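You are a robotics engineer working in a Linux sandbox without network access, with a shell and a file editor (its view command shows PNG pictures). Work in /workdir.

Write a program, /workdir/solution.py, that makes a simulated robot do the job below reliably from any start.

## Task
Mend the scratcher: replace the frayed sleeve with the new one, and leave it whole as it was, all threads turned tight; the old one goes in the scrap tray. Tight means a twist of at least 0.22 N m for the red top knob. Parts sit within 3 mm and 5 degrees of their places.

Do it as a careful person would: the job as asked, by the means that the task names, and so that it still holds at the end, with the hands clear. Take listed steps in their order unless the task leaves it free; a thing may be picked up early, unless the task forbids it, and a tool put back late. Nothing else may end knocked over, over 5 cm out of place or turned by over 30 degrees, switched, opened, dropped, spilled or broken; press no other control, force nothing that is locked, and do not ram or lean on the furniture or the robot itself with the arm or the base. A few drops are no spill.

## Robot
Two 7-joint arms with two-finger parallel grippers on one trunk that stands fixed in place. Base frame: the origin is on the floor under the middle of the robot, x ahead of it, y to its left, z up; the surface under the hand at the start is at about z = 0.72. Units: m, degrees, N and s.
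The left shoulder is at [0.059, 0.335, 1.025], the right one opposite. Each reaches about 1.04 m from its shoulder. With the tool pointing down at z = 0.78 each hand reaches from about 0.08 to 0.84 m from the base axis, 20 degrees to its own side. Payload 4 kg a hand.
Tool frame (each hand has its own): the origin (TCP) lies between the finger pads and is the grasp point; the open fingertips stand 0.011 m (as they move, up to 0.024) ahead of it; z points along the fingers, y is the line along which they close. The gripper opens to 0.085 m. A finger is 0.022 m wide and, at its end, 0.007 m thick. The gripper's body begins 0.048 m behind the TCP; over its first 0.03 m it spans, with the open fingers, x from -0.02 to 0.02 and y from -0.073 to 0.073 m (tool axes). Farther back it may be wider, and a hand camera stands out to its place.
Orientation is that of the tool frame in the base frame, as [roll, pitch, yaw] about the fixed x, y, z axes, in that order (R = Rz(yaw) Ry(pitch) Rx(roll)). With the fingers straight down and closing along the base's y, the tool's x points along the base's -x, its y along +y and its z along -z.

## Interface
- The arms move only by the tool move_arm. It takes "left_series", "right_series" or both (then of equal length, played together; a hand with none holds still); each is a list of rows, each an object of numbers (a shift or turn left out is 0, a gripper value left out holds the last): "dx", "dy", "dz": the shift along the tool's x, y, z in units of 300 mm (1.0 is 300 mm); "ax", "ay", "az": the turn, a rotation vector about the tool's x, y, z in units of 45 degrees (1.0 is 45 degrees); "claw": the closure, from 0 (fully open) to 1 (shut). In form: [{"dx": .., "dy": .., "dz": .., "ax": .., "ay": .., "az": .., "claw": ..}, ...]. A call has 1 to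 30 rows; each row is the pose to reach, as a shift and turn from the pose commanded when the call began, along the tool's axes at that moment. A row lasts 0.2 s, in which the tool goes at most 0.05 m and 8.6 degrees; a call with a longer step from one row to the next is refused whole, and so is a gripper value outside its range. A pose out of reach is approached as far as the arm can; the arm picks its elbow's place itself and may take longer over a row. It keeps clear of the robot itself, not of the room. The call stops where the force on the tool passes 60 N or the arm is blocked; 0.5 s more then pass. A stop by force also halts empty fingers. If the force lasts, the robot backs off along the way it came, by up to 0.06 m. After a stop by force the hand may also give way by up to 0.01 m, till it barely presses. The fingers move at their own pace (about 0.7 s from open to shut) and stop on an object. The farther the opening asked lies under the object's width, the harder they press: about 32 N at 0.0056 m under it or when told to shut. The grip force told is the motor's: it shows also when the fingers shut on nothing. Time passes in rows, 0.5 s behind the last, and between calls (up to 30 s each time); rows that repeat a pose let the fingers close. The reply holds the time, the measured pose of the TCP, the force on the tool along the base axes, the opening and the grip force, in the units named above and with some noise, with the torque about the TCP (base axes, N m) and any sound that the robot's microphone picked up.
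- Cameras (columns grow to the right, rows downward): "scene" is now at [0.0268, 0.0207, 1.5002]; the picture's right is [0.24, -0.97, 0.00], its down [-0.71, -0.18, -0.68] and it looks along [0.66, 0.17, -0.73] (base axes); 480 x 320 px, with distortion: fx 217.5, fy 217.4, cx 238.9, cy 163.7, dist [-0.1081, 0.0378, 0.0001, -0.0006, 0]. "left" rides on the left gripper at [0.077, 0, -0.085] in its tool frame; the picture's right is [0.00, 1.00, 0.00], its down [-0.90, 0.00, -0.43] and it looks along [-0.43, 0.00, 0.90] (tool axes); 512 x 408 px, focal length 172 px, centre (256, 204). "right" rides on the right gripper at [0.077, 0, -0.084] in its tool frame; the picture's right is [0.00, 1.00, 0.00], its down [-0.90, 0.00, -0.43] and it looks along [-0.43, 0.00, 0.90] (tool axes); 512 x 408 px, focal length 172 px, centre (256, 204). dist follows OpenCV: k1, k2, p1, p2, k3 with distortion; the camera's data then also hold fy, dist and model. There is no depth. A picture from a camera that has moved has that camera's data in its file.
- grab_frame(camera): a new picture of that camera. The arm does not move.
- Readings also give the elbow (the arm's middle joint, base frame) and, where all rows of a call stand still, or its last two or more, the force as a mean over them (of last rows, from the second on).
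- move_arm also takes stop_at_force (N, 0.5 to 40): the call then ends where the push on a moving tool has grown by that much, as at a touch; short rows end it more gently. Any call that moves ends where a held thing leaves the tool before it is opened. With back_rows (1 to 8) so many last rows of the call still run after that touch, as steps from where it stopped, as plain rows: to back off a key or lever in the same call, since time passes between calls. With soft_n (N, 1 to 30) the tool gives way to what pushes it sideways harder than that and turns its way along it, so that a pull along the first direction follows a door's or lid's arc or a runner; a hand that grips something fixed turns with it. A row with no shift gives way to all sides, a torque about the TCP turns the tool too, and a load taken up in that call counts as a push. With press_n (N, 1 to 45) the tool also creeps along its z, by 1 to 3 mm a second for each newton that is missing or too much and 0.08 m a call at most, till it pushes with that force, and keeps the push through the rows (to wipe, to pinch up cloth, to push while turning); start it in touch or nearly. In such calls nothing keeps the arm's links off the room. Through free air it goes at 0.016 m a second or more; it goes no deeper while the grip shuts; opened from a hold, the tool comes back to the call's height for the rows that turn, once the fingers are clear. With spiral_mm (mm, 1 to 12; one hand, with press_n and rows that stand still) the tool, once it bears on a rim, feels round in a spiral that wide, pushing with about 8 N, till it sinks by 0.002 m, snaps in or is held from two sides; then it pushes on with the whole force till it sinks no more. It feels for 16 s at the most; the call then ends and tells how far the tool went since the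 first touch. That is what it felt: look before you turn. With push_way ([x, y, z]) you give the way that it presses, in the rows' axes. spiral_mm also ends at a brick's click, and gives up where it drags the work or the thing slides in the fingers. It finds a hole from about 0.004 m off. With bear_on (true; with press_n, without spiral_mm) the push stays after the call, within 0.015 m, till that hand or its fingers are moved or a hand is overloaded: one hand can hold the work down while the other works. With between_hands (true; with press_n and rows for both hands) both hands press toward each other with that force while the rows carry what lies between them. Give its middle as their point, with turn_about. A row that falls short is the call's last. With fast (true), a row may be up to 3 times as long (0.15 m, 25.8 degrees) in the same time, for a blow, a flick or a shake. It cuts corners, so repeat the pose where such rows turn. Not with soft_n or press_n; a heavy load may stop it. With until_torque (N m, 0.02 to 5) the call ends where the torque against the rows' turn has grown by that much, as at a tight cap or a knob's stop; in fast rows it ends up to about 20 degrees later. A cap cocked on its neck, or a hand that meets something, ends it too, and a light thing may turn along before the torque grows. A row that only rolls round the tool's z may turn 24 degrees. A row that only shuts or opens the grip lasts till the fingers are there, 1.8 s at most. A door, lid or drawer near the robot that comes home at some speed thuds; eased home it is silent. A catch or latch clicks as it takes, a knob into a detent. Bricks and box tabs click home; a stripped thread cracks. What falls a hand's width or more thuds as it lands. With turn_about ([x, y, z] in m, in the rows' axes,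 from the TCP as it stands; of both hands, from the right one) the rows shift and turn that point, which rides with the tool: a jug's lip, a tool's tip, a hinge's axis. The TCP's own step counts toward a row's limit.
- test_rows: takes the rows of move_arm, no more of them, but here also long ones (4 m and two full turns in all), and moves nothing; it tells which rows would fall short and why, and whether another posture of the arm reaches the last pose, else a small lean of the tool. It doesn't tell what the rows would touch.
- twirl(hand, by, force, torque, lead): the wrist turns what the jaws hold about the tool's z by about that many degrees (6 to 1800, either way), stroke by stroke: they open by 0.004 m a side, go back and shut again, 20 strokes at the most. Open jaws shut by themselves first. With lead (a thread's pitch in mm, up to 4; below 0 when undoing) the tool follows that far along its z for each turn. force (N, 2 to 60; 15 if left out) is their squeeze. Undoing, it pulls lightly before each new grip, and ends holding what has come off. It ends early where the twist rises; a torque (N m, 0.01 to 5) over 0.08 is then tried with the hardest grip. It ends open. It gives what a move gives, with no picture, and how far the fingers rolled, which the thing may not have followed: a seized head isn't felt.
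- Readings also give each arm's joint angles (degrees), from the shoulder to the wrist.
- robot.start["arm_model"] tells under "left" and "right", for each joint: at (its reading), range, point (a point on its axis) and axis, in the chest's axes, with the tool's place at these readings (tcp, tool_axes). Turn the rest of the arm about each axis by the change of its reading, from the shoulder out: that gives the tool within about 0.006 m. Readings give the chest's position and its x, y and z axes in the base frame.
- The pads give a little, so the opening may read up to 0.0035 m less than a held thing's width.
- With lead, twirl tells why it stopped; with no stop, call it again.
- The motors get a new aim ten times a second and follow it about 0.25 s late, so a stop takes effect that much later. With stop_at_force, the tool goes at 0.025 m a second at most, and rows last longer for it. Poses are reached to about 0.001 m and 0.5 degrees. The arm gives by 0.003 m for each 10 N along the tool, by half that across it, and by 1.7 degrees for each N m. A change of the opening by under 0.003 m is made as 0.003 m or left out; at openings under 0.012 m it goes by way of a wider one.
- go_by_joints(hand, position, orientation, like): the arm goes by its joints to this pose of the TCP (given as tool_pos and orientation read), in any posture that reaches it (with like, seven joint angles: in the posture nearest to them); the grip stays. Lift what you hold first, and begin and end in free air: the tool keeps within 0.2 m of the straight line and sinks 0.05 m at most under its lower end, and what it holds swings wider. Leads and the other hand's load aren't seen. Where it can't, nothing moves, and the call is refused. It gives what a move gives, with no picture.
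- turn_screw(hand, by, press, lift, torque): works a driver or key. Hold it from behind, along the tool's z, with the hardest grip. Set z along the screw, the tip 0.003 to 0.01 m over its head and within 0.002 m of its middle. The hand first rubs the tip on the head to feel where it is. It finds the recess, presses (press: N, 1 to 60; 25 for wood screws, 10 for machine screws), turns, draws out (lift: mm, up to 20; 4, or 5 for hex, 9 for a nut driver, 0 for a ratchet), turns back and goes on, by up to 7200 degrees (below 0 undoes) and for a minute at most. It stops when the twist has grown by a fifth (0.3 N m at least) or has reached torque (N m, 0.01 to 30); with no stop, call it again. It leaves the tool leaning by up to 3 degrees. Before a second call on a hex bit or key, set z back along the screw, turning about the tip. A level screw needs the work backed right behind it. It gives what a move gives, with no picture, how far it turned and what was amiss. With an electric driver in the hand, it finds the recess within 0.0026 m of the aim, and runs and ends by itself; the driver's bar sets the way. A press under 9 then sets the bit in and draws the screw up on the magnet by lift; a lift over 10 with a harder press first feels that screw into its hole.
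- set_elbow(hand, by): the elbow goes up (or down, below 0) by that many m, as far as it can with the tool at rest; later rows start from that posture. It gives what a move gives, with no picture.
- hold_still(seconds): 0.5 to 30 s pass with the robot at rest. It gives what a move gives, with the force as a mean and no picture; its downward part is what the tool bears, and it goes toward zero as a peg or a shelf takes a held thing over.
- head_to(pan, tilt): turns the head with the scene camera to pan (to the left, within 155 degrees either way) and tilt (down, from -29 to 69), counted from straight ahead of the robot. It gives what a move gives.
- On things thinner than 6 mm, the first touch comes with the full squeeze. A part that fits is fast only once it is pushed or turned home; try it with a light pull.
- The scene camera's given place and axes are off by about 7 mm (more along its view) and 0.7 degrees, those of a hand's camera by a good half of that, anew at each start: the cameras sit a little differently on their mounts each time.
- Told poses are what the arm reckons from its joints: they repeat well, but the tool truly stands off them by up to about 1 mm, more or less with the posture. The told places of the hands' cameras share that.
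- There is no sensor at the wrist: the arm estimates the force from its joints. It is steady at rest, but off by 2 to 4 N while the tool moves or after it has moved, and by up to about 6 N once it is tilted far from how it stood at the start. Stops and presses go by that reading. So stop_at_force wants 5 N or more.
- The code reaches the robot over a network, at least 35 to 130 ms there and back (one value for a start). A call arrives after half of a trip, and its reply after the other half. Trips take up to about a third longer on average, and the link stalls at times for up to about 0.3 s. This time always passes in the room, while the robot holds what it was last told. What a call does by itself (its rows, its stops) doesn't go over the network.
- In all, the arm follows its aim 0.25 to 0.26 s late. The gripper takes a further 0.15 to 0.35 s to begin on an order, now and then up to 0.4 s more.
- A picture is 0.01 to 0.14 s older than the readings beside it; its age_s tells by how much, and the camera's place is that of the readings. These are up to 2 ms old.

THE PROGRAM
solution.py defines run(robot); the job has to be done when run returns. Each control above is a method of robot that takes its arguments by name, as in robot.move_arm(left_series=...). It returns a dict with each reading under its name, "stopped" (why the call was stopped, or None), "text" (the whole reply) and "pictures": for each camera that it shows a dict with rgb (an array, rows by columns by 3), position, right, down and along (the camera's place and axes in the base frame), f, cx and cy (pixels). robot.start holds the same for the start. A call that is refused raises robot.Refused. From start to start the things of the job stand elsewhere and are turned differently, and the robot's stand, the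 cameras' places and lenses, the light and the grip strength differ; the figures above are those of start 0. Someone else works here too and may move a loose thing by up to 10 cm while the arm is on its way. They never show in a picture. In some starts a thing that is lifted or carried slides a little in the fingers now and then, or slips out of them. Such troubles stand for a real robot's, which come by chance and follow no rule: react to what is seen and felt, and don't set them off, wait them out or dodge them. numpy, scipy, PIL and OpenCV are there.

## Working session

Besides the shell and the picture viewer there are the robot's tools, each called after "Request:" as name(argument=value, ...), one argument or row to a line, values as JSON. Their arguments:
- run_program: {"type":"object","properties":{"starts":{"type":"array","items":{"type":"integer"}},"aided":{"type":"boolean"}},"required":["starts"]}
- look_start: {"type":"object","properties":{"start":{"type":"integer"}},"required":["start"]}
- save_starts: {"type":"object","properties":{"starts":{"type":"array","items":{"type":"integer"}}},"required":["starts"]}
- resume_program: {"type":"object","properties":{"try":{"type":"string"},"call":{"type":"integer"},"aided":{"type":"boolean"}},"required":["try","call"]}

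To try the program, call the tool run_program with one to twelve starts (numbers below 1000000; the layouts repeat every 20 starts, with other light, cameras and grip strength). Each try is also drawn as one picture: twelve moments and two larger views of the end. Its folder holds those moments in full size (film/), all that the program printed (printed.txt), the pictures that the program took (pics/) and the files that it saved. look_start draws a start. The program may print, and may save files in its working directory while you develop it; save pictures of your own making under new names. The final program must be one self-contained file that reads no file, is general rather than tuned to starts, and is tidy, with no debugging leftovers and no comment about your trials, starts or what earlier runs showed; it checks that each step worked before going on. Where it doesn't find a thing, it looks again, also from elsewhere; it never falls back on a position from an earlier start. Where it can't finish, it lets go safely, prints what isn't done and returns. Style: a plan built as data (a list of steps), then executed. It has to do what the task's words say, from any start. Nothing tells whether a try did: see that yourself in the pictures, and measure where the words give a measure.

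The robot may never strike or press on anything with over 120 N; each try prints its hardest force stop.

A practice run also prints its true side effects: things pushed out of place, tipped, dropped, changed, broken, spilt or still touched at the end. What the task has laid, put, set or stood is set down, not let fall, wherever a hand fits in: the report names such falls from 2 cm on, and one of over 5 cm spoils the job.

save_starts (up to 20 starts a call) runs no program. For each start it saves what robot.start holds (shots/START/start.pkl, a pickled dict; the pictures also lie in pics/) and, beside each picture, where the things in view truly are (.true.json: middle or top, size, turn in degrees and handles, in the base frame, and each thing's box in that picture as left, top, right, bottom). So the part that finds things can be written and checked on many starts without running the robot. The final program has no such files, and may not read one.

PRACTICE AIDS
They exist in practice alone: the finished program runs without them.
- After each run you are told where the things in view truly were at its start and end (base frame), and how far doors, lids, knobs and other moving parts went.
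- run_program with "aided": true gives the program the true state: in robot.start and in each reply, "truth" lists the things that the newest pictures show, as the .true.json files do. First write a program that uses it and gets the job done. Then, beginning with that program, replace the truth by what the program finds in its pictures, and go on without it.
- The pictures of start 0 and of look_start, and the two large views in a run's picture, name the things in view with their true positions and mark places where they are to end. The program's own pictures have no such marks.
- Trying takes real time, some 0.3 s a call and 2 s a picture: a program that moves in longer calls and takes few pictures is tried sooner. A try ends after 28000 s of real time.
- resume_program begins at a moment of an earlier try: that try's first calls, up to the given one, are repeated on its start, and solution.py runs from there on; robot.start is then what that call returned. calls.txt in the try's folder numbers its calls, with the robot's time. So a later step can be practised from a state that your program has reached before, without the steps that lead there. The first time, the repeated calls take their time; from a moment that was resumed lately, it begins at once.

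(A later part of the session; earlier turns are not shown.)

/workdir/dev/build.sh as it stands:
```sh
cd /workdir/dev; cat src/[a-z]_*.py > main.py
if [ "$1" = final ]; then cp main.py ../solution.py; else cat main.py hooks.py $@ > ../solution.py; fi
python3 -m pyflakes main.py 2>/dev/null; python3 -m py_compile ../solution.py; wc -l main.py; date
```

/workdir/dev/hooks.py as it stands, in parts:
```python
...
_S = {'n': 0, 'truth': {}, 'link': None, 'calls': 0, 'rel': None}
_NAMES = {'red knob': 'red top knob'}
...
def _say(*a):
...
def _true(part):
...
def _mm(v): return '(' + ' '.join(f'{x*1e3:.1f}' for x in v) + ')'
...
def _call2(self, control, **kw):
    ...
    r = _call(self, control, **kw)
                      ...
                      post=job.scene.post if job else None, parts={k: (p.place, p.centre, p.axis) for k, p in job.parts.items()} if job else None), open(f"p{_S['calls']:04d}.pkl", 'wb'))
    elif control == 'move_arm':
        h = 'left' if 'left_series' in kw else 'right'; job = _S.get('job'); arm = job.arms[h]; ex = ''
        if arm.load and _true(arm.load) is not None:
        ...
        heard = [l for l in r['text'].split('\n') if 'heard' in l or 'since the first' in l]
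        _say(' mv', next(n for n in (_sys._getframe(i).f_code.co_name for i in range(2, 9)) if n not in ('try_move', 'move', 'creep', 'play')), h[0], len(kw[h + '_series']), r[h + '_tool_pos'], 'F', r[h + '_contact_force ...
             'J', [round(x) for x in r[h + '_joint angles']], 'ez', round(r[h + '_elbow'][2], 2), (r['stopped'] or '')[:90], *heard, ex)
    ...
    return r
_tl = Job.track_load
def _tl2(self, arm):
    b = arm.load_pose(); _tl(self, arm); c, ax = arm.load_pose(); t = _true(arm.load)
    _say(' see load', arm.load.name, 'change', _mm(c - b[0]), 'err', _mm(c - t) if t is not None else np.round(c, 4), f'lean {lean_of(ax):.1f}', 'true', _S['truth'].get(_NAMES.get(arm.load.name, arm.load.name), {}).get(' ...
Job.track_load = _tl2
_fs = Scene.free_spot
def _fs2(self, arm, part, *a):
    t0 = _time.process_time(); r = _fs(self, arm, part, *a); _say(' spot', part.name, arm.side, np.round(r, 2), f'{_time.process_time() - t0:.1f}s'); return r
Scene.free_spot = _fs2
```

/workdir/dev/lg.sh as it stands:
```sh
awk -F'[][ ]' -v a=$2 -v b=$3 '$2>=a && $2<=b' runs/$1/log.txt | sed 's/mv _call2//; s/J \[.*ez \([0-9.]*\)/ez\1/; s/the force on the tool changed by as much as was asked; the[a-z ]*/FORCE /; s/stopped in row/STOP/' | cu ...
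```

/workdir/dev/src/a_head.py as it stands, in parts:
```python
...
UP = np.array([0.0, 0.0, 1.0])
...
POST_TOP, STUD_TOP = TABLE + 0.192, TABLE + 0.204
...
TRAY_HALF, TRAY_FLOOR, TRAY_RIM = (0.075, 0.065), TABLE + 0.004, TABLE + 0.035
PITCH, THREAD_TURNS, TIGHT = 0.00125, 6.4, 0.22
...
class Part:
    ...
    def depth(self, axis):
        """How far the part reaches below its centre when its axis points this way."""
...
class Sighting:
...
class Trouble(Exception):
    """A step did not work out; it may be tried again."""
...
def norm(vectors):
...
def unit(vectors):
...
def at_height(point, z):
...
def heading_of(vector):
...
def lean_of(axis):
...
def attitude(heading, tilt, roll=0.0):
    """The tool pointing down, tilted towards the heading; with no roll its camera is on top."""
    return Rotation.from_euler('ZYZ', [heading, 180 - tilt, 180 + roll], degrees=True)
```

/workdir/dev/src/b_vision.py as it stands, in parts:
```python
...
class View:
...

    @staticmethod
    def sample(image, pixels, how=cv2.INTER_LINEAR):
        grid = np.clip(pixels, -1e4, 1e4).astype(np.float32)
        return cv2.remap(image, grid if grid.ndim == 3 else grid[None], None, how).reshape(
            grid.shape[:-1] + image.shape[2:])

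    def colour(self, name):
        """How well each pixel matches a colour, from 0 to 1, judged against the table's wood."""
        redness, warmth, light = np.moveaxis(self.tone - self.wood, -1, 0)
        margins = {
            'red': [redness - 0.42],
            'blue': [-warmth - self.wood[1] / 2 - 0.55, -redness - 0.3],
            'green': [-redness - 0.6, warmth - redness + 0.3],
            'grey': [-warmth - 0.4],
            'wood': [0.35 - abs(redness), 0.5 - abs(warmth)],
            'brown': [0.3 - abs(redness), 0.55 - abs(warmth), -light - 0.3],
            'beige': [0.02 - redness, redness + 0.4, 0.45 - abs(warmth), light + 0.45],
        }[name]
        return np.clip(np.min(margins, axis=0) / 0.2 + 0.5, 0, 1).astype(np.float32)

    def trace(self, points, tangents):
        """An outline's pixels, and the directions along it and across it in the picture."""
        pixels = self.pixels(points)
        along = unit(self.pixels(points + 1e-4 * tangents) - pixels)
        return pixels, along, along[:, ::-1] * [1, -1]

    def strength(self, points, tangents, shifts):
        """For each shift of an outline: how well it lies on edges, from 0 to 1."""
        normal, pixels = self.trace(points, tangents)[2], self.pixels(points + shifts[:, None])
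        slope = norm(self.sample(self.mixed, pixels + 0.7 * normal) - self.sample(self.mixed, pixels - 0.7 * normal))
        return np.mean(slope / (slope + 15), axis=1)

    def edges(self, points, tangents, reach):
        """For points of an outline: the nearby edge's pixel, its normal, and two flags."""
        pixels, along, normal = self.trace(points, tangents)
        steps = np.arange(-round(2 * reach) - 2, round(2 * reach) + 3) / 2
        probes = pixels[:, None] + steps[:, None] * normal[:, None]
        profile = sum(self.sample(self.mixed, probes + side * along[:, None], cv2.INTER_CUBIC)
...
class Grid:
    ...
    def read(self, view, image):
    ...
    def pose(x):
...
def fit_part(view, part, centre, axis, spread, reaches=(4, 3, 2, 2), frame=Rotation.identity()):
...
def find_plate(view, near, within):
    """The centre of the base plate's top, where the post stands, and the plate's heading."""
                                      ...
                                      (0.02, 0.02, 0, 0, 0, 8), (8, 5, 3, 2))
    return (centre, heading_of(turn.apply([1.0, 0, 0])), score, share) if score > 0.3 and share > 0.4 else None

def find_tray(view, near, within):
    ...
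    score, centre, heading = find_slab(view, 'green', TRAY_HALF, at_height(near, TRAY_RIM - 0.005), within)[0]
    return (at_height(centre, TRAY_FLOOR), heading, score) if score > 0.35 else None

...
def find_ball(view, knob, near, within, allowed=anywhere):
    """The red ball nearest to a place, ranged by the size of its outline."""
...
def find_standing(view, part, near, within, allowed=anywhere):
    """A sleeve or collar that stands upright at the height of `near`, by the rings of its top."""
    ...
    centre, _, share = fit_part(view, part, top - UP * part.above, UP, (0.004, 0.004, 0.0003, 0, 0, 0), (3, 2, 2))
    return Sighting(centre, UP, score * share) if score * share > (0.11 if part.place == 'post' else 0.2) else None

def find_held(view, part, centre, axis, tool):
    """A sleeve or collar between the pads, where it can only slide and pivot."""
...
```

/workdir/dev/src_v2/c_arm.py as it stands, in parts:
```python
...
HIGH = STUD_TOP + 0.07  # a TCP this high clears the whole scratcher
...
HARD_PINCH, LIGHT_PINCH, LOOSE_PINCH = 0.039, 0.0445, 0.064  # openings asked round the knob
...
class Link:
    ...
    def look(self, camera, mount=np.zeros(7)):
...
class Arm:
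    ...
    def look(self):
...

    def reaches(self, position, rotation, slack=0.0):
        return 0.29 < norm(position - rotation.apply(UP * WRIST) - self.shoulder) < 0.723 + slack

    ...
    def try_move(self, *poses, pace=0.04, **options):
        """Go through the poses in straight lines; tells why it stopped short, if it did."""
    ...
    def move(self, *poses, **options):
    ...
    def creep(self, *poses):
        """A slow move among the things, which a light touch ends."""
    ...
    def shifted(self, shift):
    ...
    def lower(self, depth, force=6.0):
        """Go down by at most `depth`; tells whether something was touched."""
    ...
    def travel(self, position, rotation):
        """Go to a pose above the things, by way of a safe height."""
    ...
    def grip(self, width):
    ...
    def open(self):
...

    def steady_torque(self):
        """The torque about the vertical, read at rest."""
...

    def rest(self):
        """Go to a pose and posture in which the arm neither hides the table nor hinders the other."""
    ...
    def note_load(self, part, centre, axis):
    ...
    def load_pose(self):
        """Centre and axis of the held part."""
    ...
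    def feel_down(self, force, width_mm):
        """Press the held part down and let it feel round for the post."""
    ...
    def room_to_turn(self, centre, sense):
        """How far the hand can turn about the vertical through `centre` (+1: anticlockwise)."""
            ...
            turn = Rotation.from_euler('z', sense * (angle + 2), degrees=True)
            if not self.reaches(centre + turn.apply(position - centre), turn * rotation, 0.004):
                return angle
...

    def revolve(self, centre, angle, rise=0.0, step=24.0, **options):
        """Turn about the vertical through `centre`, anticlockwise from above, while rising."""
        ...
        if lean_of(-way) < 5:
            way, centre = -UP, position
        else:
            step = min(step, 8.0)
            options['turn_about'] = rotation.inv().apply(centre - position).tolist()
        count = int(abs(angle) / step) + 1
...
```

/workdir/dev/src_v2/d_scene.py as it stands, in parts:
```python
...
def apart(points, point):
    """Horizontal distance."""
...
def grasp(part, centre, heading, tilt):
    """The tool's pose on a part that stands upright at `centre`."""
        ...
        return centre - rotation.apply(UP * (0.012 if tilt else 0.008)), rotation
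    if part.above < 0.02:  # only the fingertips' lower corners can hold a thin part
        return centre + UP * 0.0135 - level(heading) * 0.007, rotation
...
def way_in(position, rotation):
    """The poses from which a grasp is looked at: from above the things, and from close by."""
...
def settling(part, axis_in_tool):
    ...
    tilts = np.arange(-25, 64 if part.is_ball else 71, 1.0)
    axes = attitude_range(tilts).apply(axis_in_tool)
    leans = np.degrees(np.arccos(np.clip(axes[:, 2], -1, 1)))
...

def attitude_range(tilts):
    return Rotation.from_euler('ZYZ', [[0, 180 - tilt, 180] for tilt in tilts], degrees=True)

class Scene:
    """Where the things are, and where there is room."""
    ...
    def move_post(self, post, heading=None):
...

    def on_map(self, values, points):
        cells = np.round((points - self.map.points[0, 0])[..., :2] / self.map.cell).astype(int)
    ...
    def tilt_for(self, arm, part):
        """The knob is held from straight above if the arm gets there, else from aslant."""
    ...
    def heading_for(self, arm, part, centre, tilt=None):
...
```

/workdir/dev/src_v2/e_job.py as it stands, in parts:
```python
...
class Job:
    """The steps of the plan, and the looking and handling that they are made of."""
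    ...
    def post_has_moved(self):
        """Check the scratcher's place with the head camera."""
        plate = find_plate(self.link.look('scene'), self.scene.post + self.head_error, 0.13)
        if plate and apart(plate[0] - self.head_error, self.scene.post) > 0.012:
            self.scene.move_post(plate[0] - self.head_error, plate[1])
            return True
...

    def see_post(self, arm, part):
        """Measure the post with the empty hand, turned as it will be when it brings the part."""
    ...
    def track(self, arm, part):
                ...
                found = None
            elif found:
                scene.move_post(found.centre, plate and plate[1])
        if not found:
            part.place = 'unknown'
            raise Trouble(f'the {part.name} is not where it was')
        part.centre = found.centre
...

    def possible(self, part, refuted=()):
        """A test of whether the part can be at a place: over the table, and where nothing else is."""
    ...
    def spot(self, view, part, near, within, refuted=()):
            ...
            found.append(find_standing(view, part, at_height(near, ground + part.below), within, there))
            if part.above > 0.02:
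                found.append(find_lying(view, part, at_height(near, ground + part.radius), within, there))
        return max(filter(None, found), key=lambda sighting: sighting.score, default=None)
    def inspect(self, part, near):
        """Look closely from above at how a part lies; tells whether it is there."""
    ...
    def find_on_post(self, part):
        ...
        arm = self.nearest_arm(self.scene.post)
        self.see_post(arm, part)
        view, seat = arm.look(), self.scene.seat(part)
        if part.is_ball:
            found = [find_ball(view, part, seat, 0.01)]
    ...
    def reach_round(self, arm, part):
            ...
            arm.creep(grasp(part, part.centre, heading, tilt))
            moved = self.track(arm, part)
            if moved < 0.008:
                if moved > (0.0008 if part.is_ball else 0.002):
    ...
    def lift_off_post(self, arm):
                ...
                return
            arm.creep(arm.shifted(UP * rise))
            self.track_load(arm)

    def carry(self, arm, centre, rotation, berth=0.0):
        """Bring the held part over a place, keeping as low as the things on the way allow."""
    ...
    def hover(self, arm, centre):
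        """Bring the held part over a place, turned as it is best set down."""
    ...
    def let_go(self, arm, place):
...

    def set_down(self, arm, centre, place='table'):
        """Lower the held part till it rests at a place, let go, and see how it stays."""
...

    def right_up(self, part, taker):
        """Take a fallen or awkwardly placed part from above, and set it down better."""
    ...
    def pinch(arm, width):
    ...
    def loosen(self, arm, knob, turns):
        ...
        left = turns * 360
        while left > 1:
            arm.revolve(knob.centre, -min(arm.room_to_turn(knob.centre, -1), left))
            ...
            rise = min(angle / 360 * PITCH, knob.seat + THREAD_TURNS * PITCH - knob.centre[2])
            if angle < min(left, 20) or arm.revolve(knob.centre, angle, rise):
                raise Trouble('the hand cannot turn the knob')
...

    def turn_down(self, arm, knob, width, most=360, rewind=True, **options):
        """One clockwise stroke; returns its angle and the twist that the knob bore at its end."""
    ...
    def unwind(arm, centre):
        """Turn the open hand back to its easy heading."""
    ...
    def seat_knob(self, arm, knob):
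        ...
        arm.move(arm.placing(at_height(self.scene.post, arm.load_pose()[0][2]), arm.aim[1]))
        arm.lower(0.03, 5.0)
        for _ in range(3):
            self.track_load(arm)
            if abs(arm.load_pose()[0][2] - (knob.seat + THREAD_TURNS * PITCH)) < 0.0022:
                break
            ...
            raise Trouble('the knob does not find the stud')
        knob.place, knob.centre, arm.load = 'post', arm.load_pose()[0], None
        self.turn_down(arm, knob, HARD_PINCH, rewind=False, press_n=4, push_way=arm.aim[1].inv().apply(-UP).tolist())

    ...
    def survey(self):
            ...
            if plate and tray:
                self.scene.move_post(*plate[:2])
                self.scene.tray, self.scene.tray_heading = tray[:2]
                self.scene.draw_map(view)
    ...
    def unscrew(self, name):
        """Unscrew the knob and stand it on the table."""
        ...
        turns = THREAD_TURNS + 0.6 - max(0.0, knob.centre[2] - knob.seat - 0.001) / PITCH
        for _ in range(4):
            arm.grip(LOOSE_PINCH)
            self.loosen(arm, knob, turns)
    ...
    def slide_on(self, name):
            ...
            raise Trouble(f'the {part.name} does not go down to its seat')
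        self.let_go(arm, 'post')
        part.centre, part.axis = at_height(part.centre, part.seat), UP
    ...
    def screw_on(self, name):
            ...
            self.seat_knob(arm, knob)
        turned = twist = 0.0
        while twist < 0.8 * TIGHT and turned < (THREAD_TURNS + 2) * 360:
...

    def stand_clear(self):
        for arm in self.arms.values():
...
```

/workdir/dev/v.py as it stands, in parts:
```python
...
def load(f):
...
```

```bash
cd /workdir && python3 - <<'EOF'
def edit(p, pairs):
    s=open(p).read()
    for a,b in pairs:
        if isinstance(a,tuple):
            i=s.index(a[0]); j=s.index(a[1],i); s=s[:i]+b+s[j:]
        else:
            assert s.count(a)==1,(p,a,s.count(a)); s=s.replace(a,b)
    open(p,'w').write(s)

edit('dev/src/b_vision.py',[
("(centre, heading_of(turn.apply([1.0, 0, 0])), score, share) if","(centre, heading_of(turn.apply([1.0, 0, 0]))) if"),
("(at_height(centre, TRAY_FLOOR), heading, score) if","(at_height(centre, TRAY_FLOOR), heading) if"),
("    return Sighting(centre, UP, score * share) if score * share > (0.11 if part.place == 'post' else 0.2) else None",
 "    least = 0.11 if part.place == 'post' else 0.2  # the post hides much of the rings\n    return Sighting(centre, UP, score * share) if score * share > least else None"),
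])
edit('dev/src/a_head.py',[
("    return Rotation.from_euler('ZYZ', [heading, 180 - tilt, 180 + roll], degrees=True)",
 "    angles = np.stack(np.broadcast_arrays(heading, 180 - tilt, 180 + roll), axis=-1)\n    return Rotation.from_euler('ZYZ', angles, degrees=True)"),
])
edit('dev/src/c_arm.py',[
(("    def steady_torque","    def rest"),""),
("    def reaches(self, position, rotation, slack=0.0):","    def reaches(self, position, rotation):"),
("< 0.723 + slack","< 0.723"),
("turn * rotation, 0.004):","turn * rotation):"),
("    def revolve(self, centre, angle, rise=0.0, step=24.0, **options):","    def revolve(self, centre, angle, rise=0.0, **options):"),
("            way, centre = -UP, position\n        else:\n            step = min(step, 8.0)\n","            step, way, centre = 24.0, -UP, position\n        else:\n            step = 8.0\n"),
])
edit('dev/src/d_scene.py',[
("attitude_range(tilts).apply","attitude(0, tilts).apply"),
(("def attitude_range","class Scene"),""),
("    if part.above < 0.02:  # only","    if part.is_thin:  # only"),
("""    def on_map(self, values, points):""","""    def block(self, point):
        \"\"\"Note that something is in the way at a place.\"\"\"
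        self.free = np.minimum(self.free, np.maximum(apart(self.map.points, point) - 0.04, 0))

    def on_map(self, values, points):"""),
])
edit('dev/src/e_job.py',[
("self.scene.post) > 0.012:\n            self.scene.move_post(plate[0] - self","self.scene.post) > 0.02:\n            self.scene.move_post(plate[0] - self"),
(("    def see_post(","    def possible("),'''    def see_plate(self, arm, part):
        """Look at the scratcher with the empty hand, turned as it will be when it brings the part."""
        scene = self.scene
        for back in (0.11, 0.11, 0.16, 0.07):
            seat = scene.seat(part)
            position, rotation = grasp(part, seat, scene.heading_for(arm, part, seat), scene.tilt_for(arm, part))
            arm.travel(at_height(position - rotation.apply(UP) * back, HIGH - 0.02), rotation)
            view = arm.look()
            plate = find_plate(view, scene.post, 0.12)
            if not plate:
                self.post_has_moved()
                continue
            scene.move_post(*plate)
            if apart(plate[0], seat) < 0.01:
                return view
        raise Trouble('the scratcher is not to be seen')

    def see_post(self, arm, part):
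        """Measure the post: roughly by its plate, then closely by its stud."""
        for height in (0.025, 0.04, 0.015):
            self.see_plate(arm, part)
            arm.move((at_height(self.scene.post, STUD_TOP + height), arm.aim[1]))
            stud = find_stud(arm.look(), self.scene.post)
            if stud:
                self.scene.move_post(stud.centre)
                return
        raise Trouble('the stud is not to be seen')

    def sight(self, view, part, within):
        """A part that is no farther than this from where it is thought to be, or None."""
        if part.is_ball:
            found = find_ball(view, part, part.centre, within, self.possible(part))
            if found and part.place != 'post' and abs(found.centre[2] - part.centre[2]) < 0.02:
                ray = found.centre - view.eye
                found.centre = view.eye + ray * (part.centre[2] - view.eye[2]) / ray[2]
            return found
        if part.axis[2] > 0.98:
            return find_standing(view, part, part.centre, within, self.possible(part))
        found = Sighting(*fit_part(view, part, part.centre, part.axis, (0.003, 0.003, 0.002, 3, 3, 3), (6, 4, 3, 2)))
        return found if found.score > 0.4 else None

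    def track(self, arm, part, required=True):
        """Measure a part anew with the hand camera; tells how far it is from where it was thought."""
        view, before, scene = arm.look(), part.centre, self.scene
        plate = part.place == 'post' and find_plate(view, scene.post, 0.12)
        if plate and apart(plate[0], scene.post) > 0.008:
            scene.move_post(*plate)
        found = self.sight(view, part, 0.012) or (not plate and self.sight(view, part, 0.12))
        if found:
            part.centre = found.centre
            if part.place == 'post':
                scene.move_post(found.centre)
        elif required:
            part.place = 'unknown'
            raise Trouble(f'the {part.name} is not where it was')
        return norm(part.centre - before)

    @staticmethod
    def track_load(arm):
        """Measure how the part sits in the fingers; tells whether that could be seen."""
        part, view = arm.load, arm.look()
        centre, axis = arm.load_pose()
        if part.is_ball:
            found = find_ball(view, part, centre, 0.02)
        else:
            found = find_held(view, part, centre, axis, arm.pose()[1])
            if found and norm(found.axis - axis) > (0.06 if part.is_thin else 0.02):
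                axis = found.axis
        if found:
            ray = unit(centre - view.eye)
            farther = (found.centre - centre) @ ray  # too unsure to tell of a small slide
            arm.note_load(part, found.centre - ray * farther * (abs(farther) < 0.003), axis)
        return bool(found)

'''),
("            if part.above > 0.02:\n","            if not part.is_thin:\n"),
("""        self.see_post(arm, part)
        view, seat = arm.look(), self.scene.seat(part)
        if part.is_ball:""","""        view, seat = self.see_plate(arm, part), self.scene.seat(part)
        part.place = 'post'
        if part.is_ball:"""),
("""        if found:
            part.place, part.centre, part.axis = 'post', found.centre, UP
        return bool(found)""","""        if found:
            part.centre, part.axis = found.centre, UP
        else:
            part.place = 'unknown'
        return bool(found)"""),
("            moved = self.track(arm, part)\n","            moved = self.track(arm, part, required=False)\n"),
("""            arm.creep(arm.shifted(UP * rise))
            self.track_load(arm)""","""            arm.creep(arm.shifted(UP * rise))
            if not self.track_load(arm):
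                arm.try_move(arm.shifted(UP * 0.02), pace=0.01)"""),
(("    def set_down(","    def right_up("),'''    def set_down(self, arm, centre):
        """Lower the held part till it rests at a place, let go, and see how it stays."""
        part, ground = arm.load, self.scene.ground(centre)
        self.hover(arm, centre)
        self.track_load(arm)
        self.hover(arm, centre)
        resting = ground + part.depth(arm.load_pose()[1])
        for _ in range(3):
            if not arm.lower(arm.load_pose()[0][2] - resting + 0.025) or arm.load_pose()[0][2] < resting + 0.005:
                break
        if arm.load_pose()[0][2] > resting + 0.02:
            self.scene.block(centre)
            raise Trouble(f'something is in the way under the {part.name}')
        self.let_go(arm, 'table')
        if part.axis[2] > 0.98:
            part.centre, part.axis = at_height(part.centre, ground + part.below), UP
            self.track(arm, part)
        elif not self.inspect(part, part.centre):
            part.place = 'unknown'

'''),
("""        self.track_load(arm)
        if lean_of(rotation.apply(arm.load_axis)) > 10:
            raise Trouble(f'the {part.name} has turned in the fingers')""","""        if not self.track_load(arm) or lean_of(rotation.apply(arm.load_axis)) > 12:
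            raise Trouble(f'the {part.name} has shifted in the fingers')"""),
("        while left > 1:","        while left > 20:"),
("if angle < min(left, 20) or","if angle < 20 or"),
(("    def turn_down(","    @staticmethod\n    def unwind"),'''    @staticmethod
    def rewind(arm, knob, angle):
        """Turn the open hand back, unless it has room to turn clockwise by this angle."""
        if arm.room_to_turn(knob.centre, -1) < angle:
            arm.revolve(knob.centre, min(arm.room_to_turn(knob.centre, 1), angle + 2))

    def turn_down(self, arm, knob, width, most, **options):
        """One clockwise stroke, following the knob down its thread."""
        self.pinch(arm, width)
        angle = min(most, arm.room_to_turn(knob.centre, -1))
        drop = np.clip(knob.centre[2] - knob.seat, 0, angle / 360 * PITCH)
        if angle < 20 or arm.revolve(knob.centre, -angle, -drop, **options):
            raise Trouble('the hand cannot turn the knob')
        knob.centre = knob.centre - UP * drop
        arm.grip(LOOSE_PINCH)

    def tighten(self, arm, knob):
        """Turn on in small steps with the hardest grip; returns the twist that the knob has borne.

        The arm's own friction is read with open fingers, before and after, and taken off.
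        """
        def torques(steps):
            readings = []
            for _ in range(steps):
                arm.revolve(knob.centre, -2.5)
                readings.append(arm.read('ft_torque')[2])
            return readings

        self.rewind(arm, knob, 80)
        steps = int(np.clip(arm.room_to_turn(knob.centre, -1) / 2.5 - 10, 8, 20))
        before = np.mean(torques(5))
        self.pinch(arm, HARD_PINCH)
        peak = np.convolve(torques(steps), np.ones(5) / 5, 'valid').max()
        arm.grip(LOOSE_PINCH)
        return peak - max(before, np.mean(torques(5)))

'''),
("""        knob.place, knob.centre, arm.load = 'post', arm.load_pose()[0], None
        self.turn_down(arm, knob, HARD_PINCH, rewind=False, press_n=4, push_way=arm.aim[1].inv().apply(-UP).tolist())""",
"""        knob.place, knob.centre, arm.load = 'post', at_height(arm.load_pose()[0], mouth), None
        self.turn_down(arm, knob, HARD_PINCH, 360, press_n=4, push_way=arm.aim[1].inv().apply(-UP).tolist())"""),
("""        arm.lower(0.03, 5.0)
        for _ in range(3):
            self.track_load(arm)
            if abs(arm.load_pose()[0][2] - (knob.seat + THREAD_TURNS * PITCH)) < 0.0022:""","""        mouth = knob.seat + THREAD_TURNS * PITCH
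        arm.lower(0.03, 5.0)
        for _ in range(3):
            self.track_load(arm)
            if abs(arm.load_pose()[0][2] - mouth) < 0.0022:"""),
("                self.scene.move_post(*plate[:2])\n                self.scene.tray, self.scene.tray_heading = tray[:2]","                self.scene.move_post(*plate)\n                self.scene.tray, self.scene.tray_heading = tray"),
(("        for _ in range(4):\n            touched = arm.lower","        self.let_go(arm, 'post')"),'''        for force in (7, 7, 9, 9, 12):
            touched = arm.lower(max(arm.load_pose()[0][2] - part.seat, 0) + 0.008, force)
            if touched and arm.load_pose()[0][2] > POST_TOP + part.below - 0.006:
                arm.feel_down(8, 5)
            if not touched or arm.load_pose()[0][2] < part.seat + 0.004:
                break
        self.track_load(arm)
        if abs(arm.load_pose()[0][2] - part.seat) > 0.009:
            raise Trouble(f'the {part.name} does not go down to its seat')
'''),
(("        turned = twist = 0.0","    def stand_clear"),'''        while knob.centre[2] > knob.seat + 0.1 * PITCH:
            angle = (knob.centre[2] - knob.seat) / PITCH * 360
            self.rewind(arm, knob, angle)
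            self.turn_down(arm, knob, LIGHT_PINCH, angle)
        for _ in range(8):
            tight = self.tighten(arm, knob) > 1.6 * TIGHT
            if tight:
                break
            self.rewind(arm, knob, 150)
            self.turn_down(arm, knob, LIGHT_PINCH, 150)
        self.unwind(arm, knob.centre)
        arm.open()
        arm.move(way_in(*arm.aim)[1])
        self.track(arm, knob)
        if knob.centre[2] > knob.seat + 0.003:
            self.unscrew(name)
            raise Trouble('the knob did not run down its thread')
        if not tight:
            raise Trouble('the knob is not tight yet')

'''),
])
s=open('dev/hooks.py').read()
i=s.index("_tl = Job.track_load"); j=s.index("_fs = Scene")
s=s[:i]+'''_tl = Job.track_load
def _tl2(arm):
    b = arm.load_pose(); ok = _tl(arm); c, ax = arm.load_pose(); t = _true(arm.load)
    _say(' see load', arm.load.name, ok, 'change', _mm(c - b[0]), 'err', _mm(c - t) if t is not None else np.round(c, 4), f'lean {lean_of(ax):.1f}', 'true', _S['truth'].get(_NAMES.get(arm.load.name, arm.load.name), {}).get('tilt'))
    return ok
Job.track_load = staticmethod(_tl2)
_fst = find_stud
def find_stud(view, near):
    r = _fst(view, near); t = _S['truth'].get('scratcher base')
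    _say(' see stud', 'NONE' if not r else f"{_mm((r.centre - t['centre'])[:2]) if t else np.round(r.centre, 4)} {r.score:.2f}")
    return r
_tg = Job.tighten
def _tg2(self, arm, knob):
    _S['quiet'] = []; r = _tg(self, arm, knob); q = _S.pop('quiet')
    _say(' twist %.2f' % r, ' '.join(f'{x:.2f}' for x in q)); return r
Job.tighten = _tg2
'''+s[j:]
s=s.replace("    elif control == 'move_arm':\n","    elif control == 'move_arm' and 'quiet' in _S:\n        _S['quiet'].append(r[('left' if 'left_series' in kw else 'right') + '_ft_torque'][2])\n    elif control == 'move_arm':\n")
s=s.replace("range(2, 9)) if n not in ('try_move', 'move', 'creep', 'play'))","range(2, 12)) if n not in ('try_move', 'move', 'creep', 'play', 'call', '_call2', '<genexpr>'))")
open('dev/hooks.py','w').write(s)
EOF
sh dev/build.sh
```

```text
1643 main.py
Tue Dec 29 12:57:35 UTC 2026
```

```bash
cd /workdir && python3 - <<'EOF'
p='dev/src/b_vision.py'; s=open(p).read()
s=s.replace("least = 0.11 if part.place == 'post' else 0.2  # the post hides much of the rings","least = 0.11 if part.place == 'post' and not part.is_thin else 0.2  # the post hides much of a sleeve's top")
open(p,'w').write(s)
EOF
sh dev/build.sh
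```

```text
1643 main.py
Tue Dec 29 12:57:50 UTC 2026
```

Request:
run_program(
  starts=[1,4,5,6,7,8,12,19],
  aided=true,
)

```text
start 1: the program ran to its end; ended at 660 s after 318 calls; force stops 0; side effects: none; picture: runs/021_start1/film.png
truly, at the start (base frame, m): scratcher base middle [0.586, -0.154, 0.822], turned -93.0 degrees; new sleeve middle [0.77, -0.335, 0.759], turned -7.0 degrees; wooden collar middle [0.586, -0.154, 0.827], turned -93.0 degrees; blue sleeve middle [0.586, -0.154, 0.873], turned -93.0 degrees; red top knob middle [0.586, -0.154, 0.932], turned -93.0 degrees; frayed sleeve middle [0.586, -0.154, 0.781], turned -93.0 degrees; claw scrap top [0.59, 0.31, 0.724], turned -90.0 degrees
truly, at the end (base frame, m): scratcher base middle [0.586, -0.154, 0.822], turned -94.0 degrees; new sleeve middle [0.586, -0.154, 0.781], turned 21.0 degrees; wooden collar middle [0.586, -0.154, 0.827], turned -97.0 degrees; blue sleeve middle [0.586, -0.153, 0.873], turned -62.0 degrees; red top knob middle [0.586, -0.154, 0.932], turned -92.0 degrees; frayed sleeve middle [0.585, 0.313, 0.763], turned -67.0 degrees; claw scrap top [0.59, 0.31, 0.724], turned -90.0 degrees; scrap tray middle [0.59, 0.31, 0.737], turned -90.0 degrees
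[174]   the wooden collar slipped out of the right hand
[318] The scratcher is mended.

start 4: the program ran to its end; ended at 613 s after 303 calls; force stops 0; side effects: none; picture: runs/021_start4/film.png
truly, at the start (base frame, m): scratcher base middle [0.535, -0.084, 0.822], turned -69.0 degrees; new sleeve middle [0.682, -0.448, 0.759], turned -54.0 degrees; wooden collar middle [0.535, -0.084, 0.827], turned -69.0 degrees; blue sleeve middle [0.535, -0.084, 0.873], turned -69.0 degrees; red top knob middle [0.535, -0.084, 0.932], turned -69.0 degrees; frayed sleeve middle [0.535, -0.084, 0.781], turned -69.0 degrees; claw scrap top [0.64, 0.36, 0.724], turned -90.0 degrees
truly, at the end (base frame, m): scratcher base middle [0.535, -0.084, 0.822], turned -69.0 degrees; new sleeve middle [0.535, -0.083, 0.781], turned -9.0 degrees; wooden collar middle [0.535, -0.084, 0.827], turned -68.0 degrees; blue sleeve middle [0.535, -0.085, 0.873], turned -68.0 degrees; red top knob middle [0.535, -0.084, 0.932], turned -33.0 degrees; frayed sleeve middle [0.625, 0.349, 0.763], turned -31.0 degrees; claw scrap top [0.64, 0.36, 0.724], turned -90.0 degrees; scrap tray middle [0.64, 0.36, 0.737], turned -90.0 degrees
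[303] The scratcher is mended.

start 5: the program ran to its end; ended at 711 s after 338 calls; force stops 0; side effects: none; picture: runs/021_start5/film.png
truly, at the start (base frame, m): scratcher base middle [0.647, -0.076, 0.822], turned -145.0 degrees; new sleeve middle [0.52, -0.327, 0.759], turned 1.0 degrees; wooden collar middle [0.647, -0.076, 0.827], turned -145.0 degrees; blue sleeve middle [0.647, -0.076, 0.873], turned -145.0 degrees; red top knob middle [0.647, -0.076, 0.932], turned -145.0 degrees; frayed sleeve middle [0.647, -0.076, 0.781], turned -145.0 degrees; claw scrap top [0.69, 0.41, 0.724], turned -90.0 degrees
truly, at the end (base frame, m): scratcher base middle [0.647, -0.076, 0.822], turned -145.0 degrees; new sleeve middle [0.647, -0.077, 0.781], turned 3.0 degrees; wooden collar middle [0.647, -0.077, 0.827], turned -144.0 degrees; blue sleeve middle [0.647, -0.077, 0.873], turned -174.0 degrees; red top knob middle [0.647, -0.076, 0.932], turned -87.0 degrees; frayed sleeve middle [0.674, 0.403, 0.763], turned -109.0 degrees; scrap tray middle [0.69, 0.41, 0.737], turned -90.0 degrees
[78]   the red knob slipped out of the right hand
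[338] The scratcher is mended.

start 6: the program ran to its end; ended at 482 s after 197 calls; force stops 0; side effects: none; picture: runs/021_start6/film.png
truly, at the start (base frame, m): scratcher base middle [0.555, -0.111, 0.822], turned -101.0 degrees; new sleeve middle [0.757, 0.017, 0.759], turned 32.0 degrees; wooden collar middle [0.555, -0.111, 0.827], turned -101.0 degrees; blue sleeve middle [0.555, -0.111, 0.873], turned -101.0 degrees; red top knob middle [0.555, -0.111, 0.932], turned -101.0 degrees; frayed sleeve middle [0.555, -0.111, 0.781], turned -101.0 degrees; claw scrap top [0.69, 0.41, 0.724], turned -90.0 degrees
truly, at the end (base frame, m): scratcher base middle [0.555, -0.112, 0.822], turned -101.0 degrees; new sleeve middle [0.757, 0.017, 0.759], turned 32.0 degrees; wooden collar middle [0.46, -0.289, 0.727], turned -93.0 degrees; blue sleeve middle [0.601, 0.11, 0.759], turned -66.0 degrees; red top knob middle [0.6, -0.33, 0.74], turned -122.0 degrees; frayed sleeve middle [0.685, 0.406, 0.763], turned -54.0 degrees; claw scrap top [0.69, 0.41, 0.724], turned -90.0 degrees; scrap tray middle [0.69, 0.41, 0.737], turned -90.0 degrees
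[157]   the new sleeve is not where it was
[166]   the new sleeve is not where it was
[175]   the new sleeve is not where it was
[184]   the new sleeve is not where it was
[193]   the new sleeve is not where it was
[197] Not done: put on the new sleeve; put the collar back; put the blue sleeve back; screw the knob on tight; take the hands away.

start 7: the program ran to its end; ended at 636 s after 308 calls; force stops 0; side effects: none; picture: runs/021_start7/film.png
truly, at the start (base frame, m): scratcher base middle [0.482, 0.044, 0.822], turned -50.0 degrees; new sleeve middle [0.718, -0.238, 0.759], turned 133.0 degrees; wooden collar middle [0.482, 0.044, 0.827], turned -50.0 degrees; blue sleeve middle [0.482, 0.044, 0.873], turned -50.0 degrees; red top knob middle [0.482, 0.044, 0.932], turned -50.0 degrees; frayed sleeve middle [0.482, 0.044, 0.781], turned -50.0 degrees; claw scrap top [0.59, 0.41, 0.724], turned -90.0 degrees
truly, at the end (base frame, m): scratcher base middle [0.482, 0.044, 0.822], turned -51.0 degrees; new sleeve middle [0.481, 0.044, 0.781], turned 165.0 degrees; wooden collar middle [0.481, 0.044, 0.827], turned -68.0 degrees; blue sleeve middle [0.482, 0.045, 0.873], turned -45.0 degrees; red top knob middle [0.482, 0.044, 0.932], turned 16.0 degrees; frayed sleeve middle [0.581, 0.404, 0.763], turned -6.0 degrees; claw scrap top [0.59, 0.41, 0.724], turned -90.0 degrees; scrap tray middle [0.59, 0.41, 0.737], turned -90.0 degrees
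[308] The scratcher is mended.

start 8: the program ran to its end; ended at 647 s after 302 calls; force stops 0; side effects: none; picture: runs/021_start8/film.png
truly, at the start (base frame, m): scratcher base middle [0.487, -0.046, 0.822], turned -134.0 degrees; new sleeve middle [0.44, -0.286, 0.759], turned -7.0 degrees; wooden collar middle [0.487, -0.046, 0.827], turned -134.0 degrees; blue sleeve middle [0.487, -0.046, 0.873], turned -134.0 degrees; red top knob middle [0.487, -0.046, 0.932], turned -134.0 degrees; frayed sleeve middle [0.487, -0.046, 0.781], turned -134.0 degrees; claw scrap top [0.54, 0.36, 0.724], turned -90.0 degrees
truly, at the end (base frame, m): scratcher base middle [0.488, -0.046, 0.822], turned -135.0 degrees; new sleeve middle [0.488, -0.045, 0.781], turned -15.0 degrees; wooden collar middle [0.489, -0.046, 0.827], turned -142.0 degrees; blue sleeve middle [0.488, -0.046, 0.873], turned -171.0 degrees; red top knob middle [0.488, -0.046, 0.932], turned -115.0 degrees; frayed sleeve middle [0.527, 0.356, 0.763], turned -104.0 degrees; scrap tray middle [0.54, 0.36, 0.737], turned -90.0 degrees; leaflet middle [0.747, 0.346, 0.853], turned -84.0 degrees
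[302] The scratcher is mended.

start 12: the program ran to its end; ended at 748 s after 376 calls; force stops 0; side effects: none; picture: runs/021_start12/film.png
truly, at the start (base frame, m): scratcher base middle [0.355, -0.129, 0.822], turned -88.0 degrees; new sleeve middle [0.457, -0.381, 0.759], turned 128.0 degrees; wooden collar middle [0.355, -0.129, 0.827], turned -88.0 degrees; blue sleeve middle [0.355, -0.129, 0.873], turned -88.0 degrees; red top knob middle [0.355, -0.129, 0.932], turned -88.0 degrees; frayed sleeve middle [0.355, -0.129, 0.781], turned -88.0 degrees; claw scrap top [0.49, 0.31, 0.724], turned -90.0 degrees; leaflet middle [0.719, 0.232, 0.853], turned -78.0 degrees
truly, at the end (base frame, m): scratcher base middle [0.357, -0.131, 0.822], turned -95.0 degrees; new sleeve middle [0.357, -0.131, 0.781], turned 168.0 degrees; wooden collar middle [0.356, -0.13, 0.827], turned -93.0 degrees; blue sleeve middle [0.357, -0.131, 0.873], turned -54.0 degrees; red top knob middle [0.357, -0.131, 0.932], turned -9.0 degrees; frayed sleeve middle [0.48, 0.307, 0.763], turned -57.0 degrees; claw scrap top [0.49, 0.31, 0.724], turned -90.0 degrees; scrap tray middle [0.49, 0.31, 0.737], turned -90.0 degrees; leaflet middle [0.719, 0.232, 0.853], turned -78.0 degrees
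[98]   the blue sleeve is not where it was
[150]   the wooden collar slipped out of the right hand
[274]   the red knob slipped out of the right hand
[376] The scratcher is mended.

start 19: the program ran to its end; ended at 932 s after 478 calls; force stops 0; side effects: none; picture: runs/021_start19/film.png
truly, at the start (base frame, m): scratcher base middle [0.682, -0.061, 0.822], turned -13.0 degrees; new sleeve middle [0.755, -0.272, 0.759], turned 109.0 degrees; wooden collar middle [0.682, -0.061, 0.827], turned -13.0 degrees; blue sleeve middle [0.682, -0.061, 0.873], turned -13.0 degrees; red top knob middle [0.682, -0.061, 0.932], turned -13.0 degrees; frayed sleeve middle [0.682, -0.061, 0.781], turned -13.0 degrees; claw scrap top [0.64, 0.36, 0.724], turned -90.0 degrees
truly, at the end (base frame, m): scratcher base middle [0.678, -0.06, 0.822], turned -14.0 degrees; new sleeve middle [0.679, -0.06, 0.781], turned 128.0 degrees; wooden collar middle [0.678, -0.06, 0.827], turned -11.0 degrees; blue sleeve middle [0.678, -0.06, 0.873], turned -1.0 degrees; red top knob middle [0.678, -0.06, 0.932], turned -63.0 degrees; frayed sleeve middle [0.639, 0.357, 0.763], turned 26.0 degrees; claw scrap top [0.64, 0.36, 0.724], turned -90.0 degrees; scrap tray middle [0.64, 0.36, 0.737], turned -90.0 degrees
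[158]   the frayed sleeve slipped out of the left hand
[346]   the fingers missed the knob
[478] The scratcher is mended.
```

```bash
cd /workdir; grep -h "twist" runs/021_*/log.txt | cut -c1-200; echo; grep -h "see stud" runs/021_*/log.txt | awk '{printf "%s %s %s; ", $5,$6,$7}'; echo; grep -h "see load" runs/021_*/log.txt | awk '{$1="";$2="";$3="";$4="";print}' | grep -v "true 0" | head -30; sh dev/lg.sh 021_start6 146 168 170
```

```text
[312 645s]  twist 0.52 -0.10 0.09 0.06 -0.07 -0.08 -0.14 -0.10 0.32 0.38 0.17 -0.02 0.05 0.27 0.45 0.52 0.49 0.51 0.60 0.49 0.66 0.59 0.55 0.60 0.50 0.61 0.64 0.51 0.08 0.07 0.01 0.10 0.05 0.05
[370 732s]  twist 0.46 -0.06 -0.10 -0.07 -0.07 -0.15 -0.12 0.01 0.23 0.29 0.20 0.26 0.17 0.06 0.00 -0.06 0.18 0.23 0.25 0.55 0.19 0.46 0.21 0.36 0.25 0.15 0.18 0.09 -0.11 -0.10 -0.17 -0.11 -0.06 -0.14
[400 842s]  twist 0.05 -0.27 -0.24 -0.09 -0.01 -0.12 -0.13 -0.17 0.00 -0.20 -0.30 -0.19 0.03 -0.01 0.03 0.01 -0.04 0.10 0.03 -0.15 -0.03 0.13 0.10 0.11 0.21 -0.10 0.00 0.05 0.04 0.05 0.06 0.12 0.08 -0
[437 882s]  twist 0.10 -0.12 -0.15 -0.20 -0.05 -0.16 -0.06 -0.09 -0.20 -0.04 -0.11 -0.14 -0.06 -0.13 -0.10 -0.03 0.00 -0.21 -0.13 -0.02 0.01 0.09 0.05 0.08 0.12 0.05 0.13 -0.03 -0.17 -0.05 0.08 0.06 -
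[474 925s]  twist 0.54 -0.12 -0.23 -0.07 -0.11 -0.10 -0.07 0.21 0.54 0.72 0.81 0.52 0.54 0.44 0.19 0.24 0.06 0.08 0.11 0.29 0.37 0.47 0.55 0.49 0.56 0.47 0.36 0.23 -0.10 0.14 0.04 -0.07 0.09 0.23
[297 598s]  twist 0.67 -0.09 -0.12 -0.02 -0.11 -0.09 -0.08 -0.23 0.32 0.25 0.14 0.14 0.14 0.29 0.58 0.64 0.61 0.51 0.59 0.55 0.46 0.34 0.31 0.10 0.02 0.11 0.38 0.67 -0.01 -0.04 -0.13 -0.09 -0.08 -0.09
[332 697s]  twist 0.47 -0.04 -0.03 -0.04 -0.10 -0.02 -0.06 -0.02 0.19 0.27 0.38 0.52 0.52 0.40 0.38 0.33 0.24 0.15 0.21 0.11 0.13 0.19 0.37 0.56 0.50 0.44 0.40 0.37 0.01 0.04 0.00 -0.07 -0.06 -0.01
[302 626s]  twist 0.67 -0.13 -0.14 -0.20 -0.22 -0.21 -0.17 -0.08 0.28 0.32 0.25 0.19 0.24 0.21 0.20 0.12 0.08 0.25 0.33 0.56 0.66 0.61 0.56 0.58 0.43 0.30 0.26 0.16 0.01 -0.08 -0.09 -0.07 -0.04 -0.10
[296 631s]  twist 0.45 -0.05 -0.06 0.04 0.01 -0.06 -0.03 -0.15 0.14 0.14 0.27 0.38 0.49 0.46 0.35 0.47 0.49 0.37 0.45 0.31 0.35 0.23 0.19 0.10 0.18 0.29 0.46 0.43 0.04 0.04 -0.01 -0.07 -0.03 0.06

(0.1 0.8) 0.80; (0.2 1.4) 0.82; (-0.2 1.2) 0.81; (0.1 1.2) 0.78; (0.4 1.8) 0.85; (1.0 0.1) 0.63; (1.2 0.3) 0.64; (1.1 0.3) 0.63; (-0.0 0.9) 0.73; (-0.1 0.9) 0.77; (0.1 1.7) 0.77; (-0.0 1.9) 0.73; (-0.2 1.6) 0.77; (0.2 2.9) 0.90; (-2.7 0.6) 0.70; (-1.7 -0.7) 0.63; (-1.1 -0.8) 0.62; (-1.4 0.1) 0.78; (0.4 0.6) 0.84; (-0.0 0.5) 0.80; (0.2 0.4) 0.85; (0.5 1.1) 0.88; (-0.8 0.5) 0.68; (-0.9 0.3) 0.77; (1.2 1.6) 0.89; (2.2 2.0) 0.70; (-0.3 0.7) 0.74; (-0.7 0.7) 0.71; (-0.4 0.9) 0.65; (-0.3 1.2) 0.95; 
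    red knob True change (0.7 0.3 -0.5) err (0.3 0.7 -0.3) lean 0.5 true 1
    frayed sleeve True change (1.3 -1.4 0.6) err (0.8 0.2 0.1) lean 0.2 true 1
    frayed sleeve True change (-0.2 -0.3 0.0) err (-0.0 0.1 0.9) lean 0.3 true 1
    wooden collar True change (-0.1 -0.0 -0.0) err (1.1 0.8 0.2) lean 0.0 true 1
    red knob True change (-1.0 -1.9 -2.2) err (-2.2 -1.8 -1.6) lean 0.4 true 1
    wooden collar True change (-0.2 0.9 0.4) err (-1.2 0.2 -0.6) lean 0.4 true 1
    red knob True change (-0.4 0.0 0.0) err (-0.5 0.4 -0.6) lean 0.2 true 1
    red knob True change (-3.4 -2.4 -8.6) err (-2.1 -1.0 -0.8) lean 59.5 true 40
    blue sleeve True change (-0.0 0.5 -0.2) err (1.7 0.4 -1.6) lean 0.3 true 1
    blue sleeve True change (1.2 -1.0 0.4) err (1.3 0.4 -1.2) lean 0.2 true 1
    red knob True change (1.3 -0.1 -1.0) err (0.4 0.6 -1.7) lean 0.3 true 3
[146 333s]  mv carry l 1 [0.6829, 0.4088, 0.8508] F [-0.7, 0.5, -0.8] Tz 0.17 w 0.0544 27.0 ez1.27   load err (-1.3 0.4 0.5) tilt 0 est 0.2
[147 333s]  see load frayed sleeve True change (-1.0 0.5 -0.4) err (-2.3 1.9 0.1) lean 0.2 true 0
[148 334s]  mv carry l 1 [0.6837, 0.4081, 0.8515] F [-0.9, 0.6, -1.5] Tz 0.13 w 0.0544 27.5 ez1.27   load err (-2.5 1.2 -0.2) tilt 0 est 0.2
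[149 338s]  mv lower l 20 [0.6847, 0.4077, 0.7778] F [-2.1, 0.7, -0.4] Tz 0.3 w 0.0544 27.0 ez1.21 STOP 17 (left hand): FORCE (-2.4 0.7 0.1) tilt 0 est 0.1
[150 340s]  mv grip l 1 [0.6835, 0.4075, 0.7779] F [-1.5, 0.8, -0.6] Tz 0.27 w 0.0852 0.2 ez1.21  
[151 341s]  mv let_go l 4 [0.6291, 0.4489, 0.793] F [-0.1, 1.0, -0.1] Tz 0.05 w 0.0852 0.1 ez1.23  
[152 341s]  see find_standing frayed sleeve (-1.9 1.3 -0.2) 0.64 lean 0/0 h 0
[153 341s] ## put on the new sleeve
[154 345s]  mv travel l 14 [0.4494, 0.4192, 1.0798] F [-2.0, -0.5, -0.6] Tz 0.18 w 0.0852 0.1 ez1.44  
[155 350s]  mv travel r 24 [0.403, -0.0509, 0.9736] F [0.4, 1.0, -1.7] Tz -0.07 w 0.0852 0.1 ez1.43  
[156 358s]  mv right_up r 18 [0.4024, -0.0523, 0.799] F [1.6, 1.0, 0.9] Tz -0.18 w 0.0852 0.1 ez1.36  
[157 358s] ##   the new sleeve is not where it was
[158 365s]  mv recover r 18 [0.4024, -0.0517, 0.9739] F [0.8, -0.5, -1.5] Tz -0.14 w 0.0852 0.1 ez1.43  
[159 365s]  see plate head (-11.8 5.8) 
[160 370s]  mv travel r 18 [0.4318, -0.1666, 0.9942] F [-1.5, 2.1, 0.8] Tz -0.14 w 0.0852 0.0 ez1.43  
[161 370s]  see find_standing new sleeve NONE
[161 370s]  see find_lying new sleeve (-350.5 -118.1 -10.9) 0.64 lean 92/0 h 169
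[161 370s]  see find_standing new sleeve NONE
[161 370s]  see find_lying new sleeve NONE
[162 372s]  mv travel r 4 [0.4104, -0.1648, 0.8592] F [-0.4, 0.6, 0.7] Tz -0.06 w 0.0852 0.0 ez1.4  
[163 372s]  see find_standing new sleeve NONE
[163 372s]  see find_lying new sleeve (-350.0 -108.0 -16.3) 0.44 lean 97/0 h 169
[163 372s]  see find_standing new sleeve NONE
[163 372s]  see find_lying new sleeve NONE
[164 377s]  mv travel r 21 [0.3951, -0.0884, 0.9742] F [0.7, 0.5, 1.0] Tz -0.1 w 0.0852 0.0 ez1.44  
[165 385s]  mv right_up r 18 [0.3951, -0.0888, 0.7971] F [-0.1, 2.6, -0.7] Tz -0.22 w 0.0852 0.1 ez1.37  
[166 385s] ##   the new sleeve is not where it was
[167 392s]  mv recover r 18 [0.3955, -0.0889, 0.9745] F [0.9, 1.2, -1.0] Tz -0.24 w 0.0852 0.2 ez1.44  
[168 392s]  see plate head (-11.5 5.4) 
```

```bash
cd /workdir && grep -n "find the new" -A16 runs/021_start6/log.txt | cut -c1-150; k=$(grep "find the new" -A16 runs/021_start6/log.txt | grep see | sed 's/^\[\([0-9]*\).*/21:6:\1/' | uniq | head -4); echo $k; python3 dev/show.py 3 1 $k 21:6:157 21:6:161 21:6:163
```

```text
41:[39 76s] ## find the new sleeve
42-[40 78s]  mv travel r 7 [0.596, -0.4266, 0.9932] F [-0.7, 1.5, -0.9] Tz 0.04 w 0.0852 0.2 J [-16, 27, 10, 87, -32, 60, 82] ez 1.4  
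43-[41 78s]  see find_standing new sleeve NONE
44-[41 78s]  see find_lying new sleeve (245.0 -432.3 -12.0) 0.47 lean 91/0 h 90
45-[41 78s]  see find_standing new sleeve NONE
46-[41 78s]  see find_lying new sleeve (-148.0 -39.9 12.4) 0.55 lean 88/0 h 9
47-[42 82s]  mv travel r 11 [0.5904, -0.0835, 0.9934] F [-1.0, 1.9, -1.5] Tz -0.1 w 0.0852 0.1 J [13, 31, -1, 80, -25, 58, 70] ez 1.39  
48-[43 82s]  see find_standing new sleeve NONE
49-[43 82s]  see find_lying new sleeve NONE
50-[43 82s]  see find_standing new sleeve NONE
51-[43 82s]  see find_lying new sleeve NONE
52-[43 82s]  see find_standing new sleeve NONE
53-[43 82s]  see find_lying new sleeve (245.0 -432.3 -12.0) 0.47 lean 91/0 h 90
54-[43 82s]  see find_standing new sleeve NONE
55-[43 82s]  see find_lying new sleeve NONE
56-[44 87s]  mv travel r 16 [0.8436, -0.4261, 0.8604] F [2.1, 0.7, -0.3] Tz -0.09 w 0.0852 0.0 J [-7, 62, 15, 43, -32, 57, 46] ez 1.22  
57-[45 87s]  see find_standing new sleeve NONE
21:6:41 21:6:43 21:6:45
```

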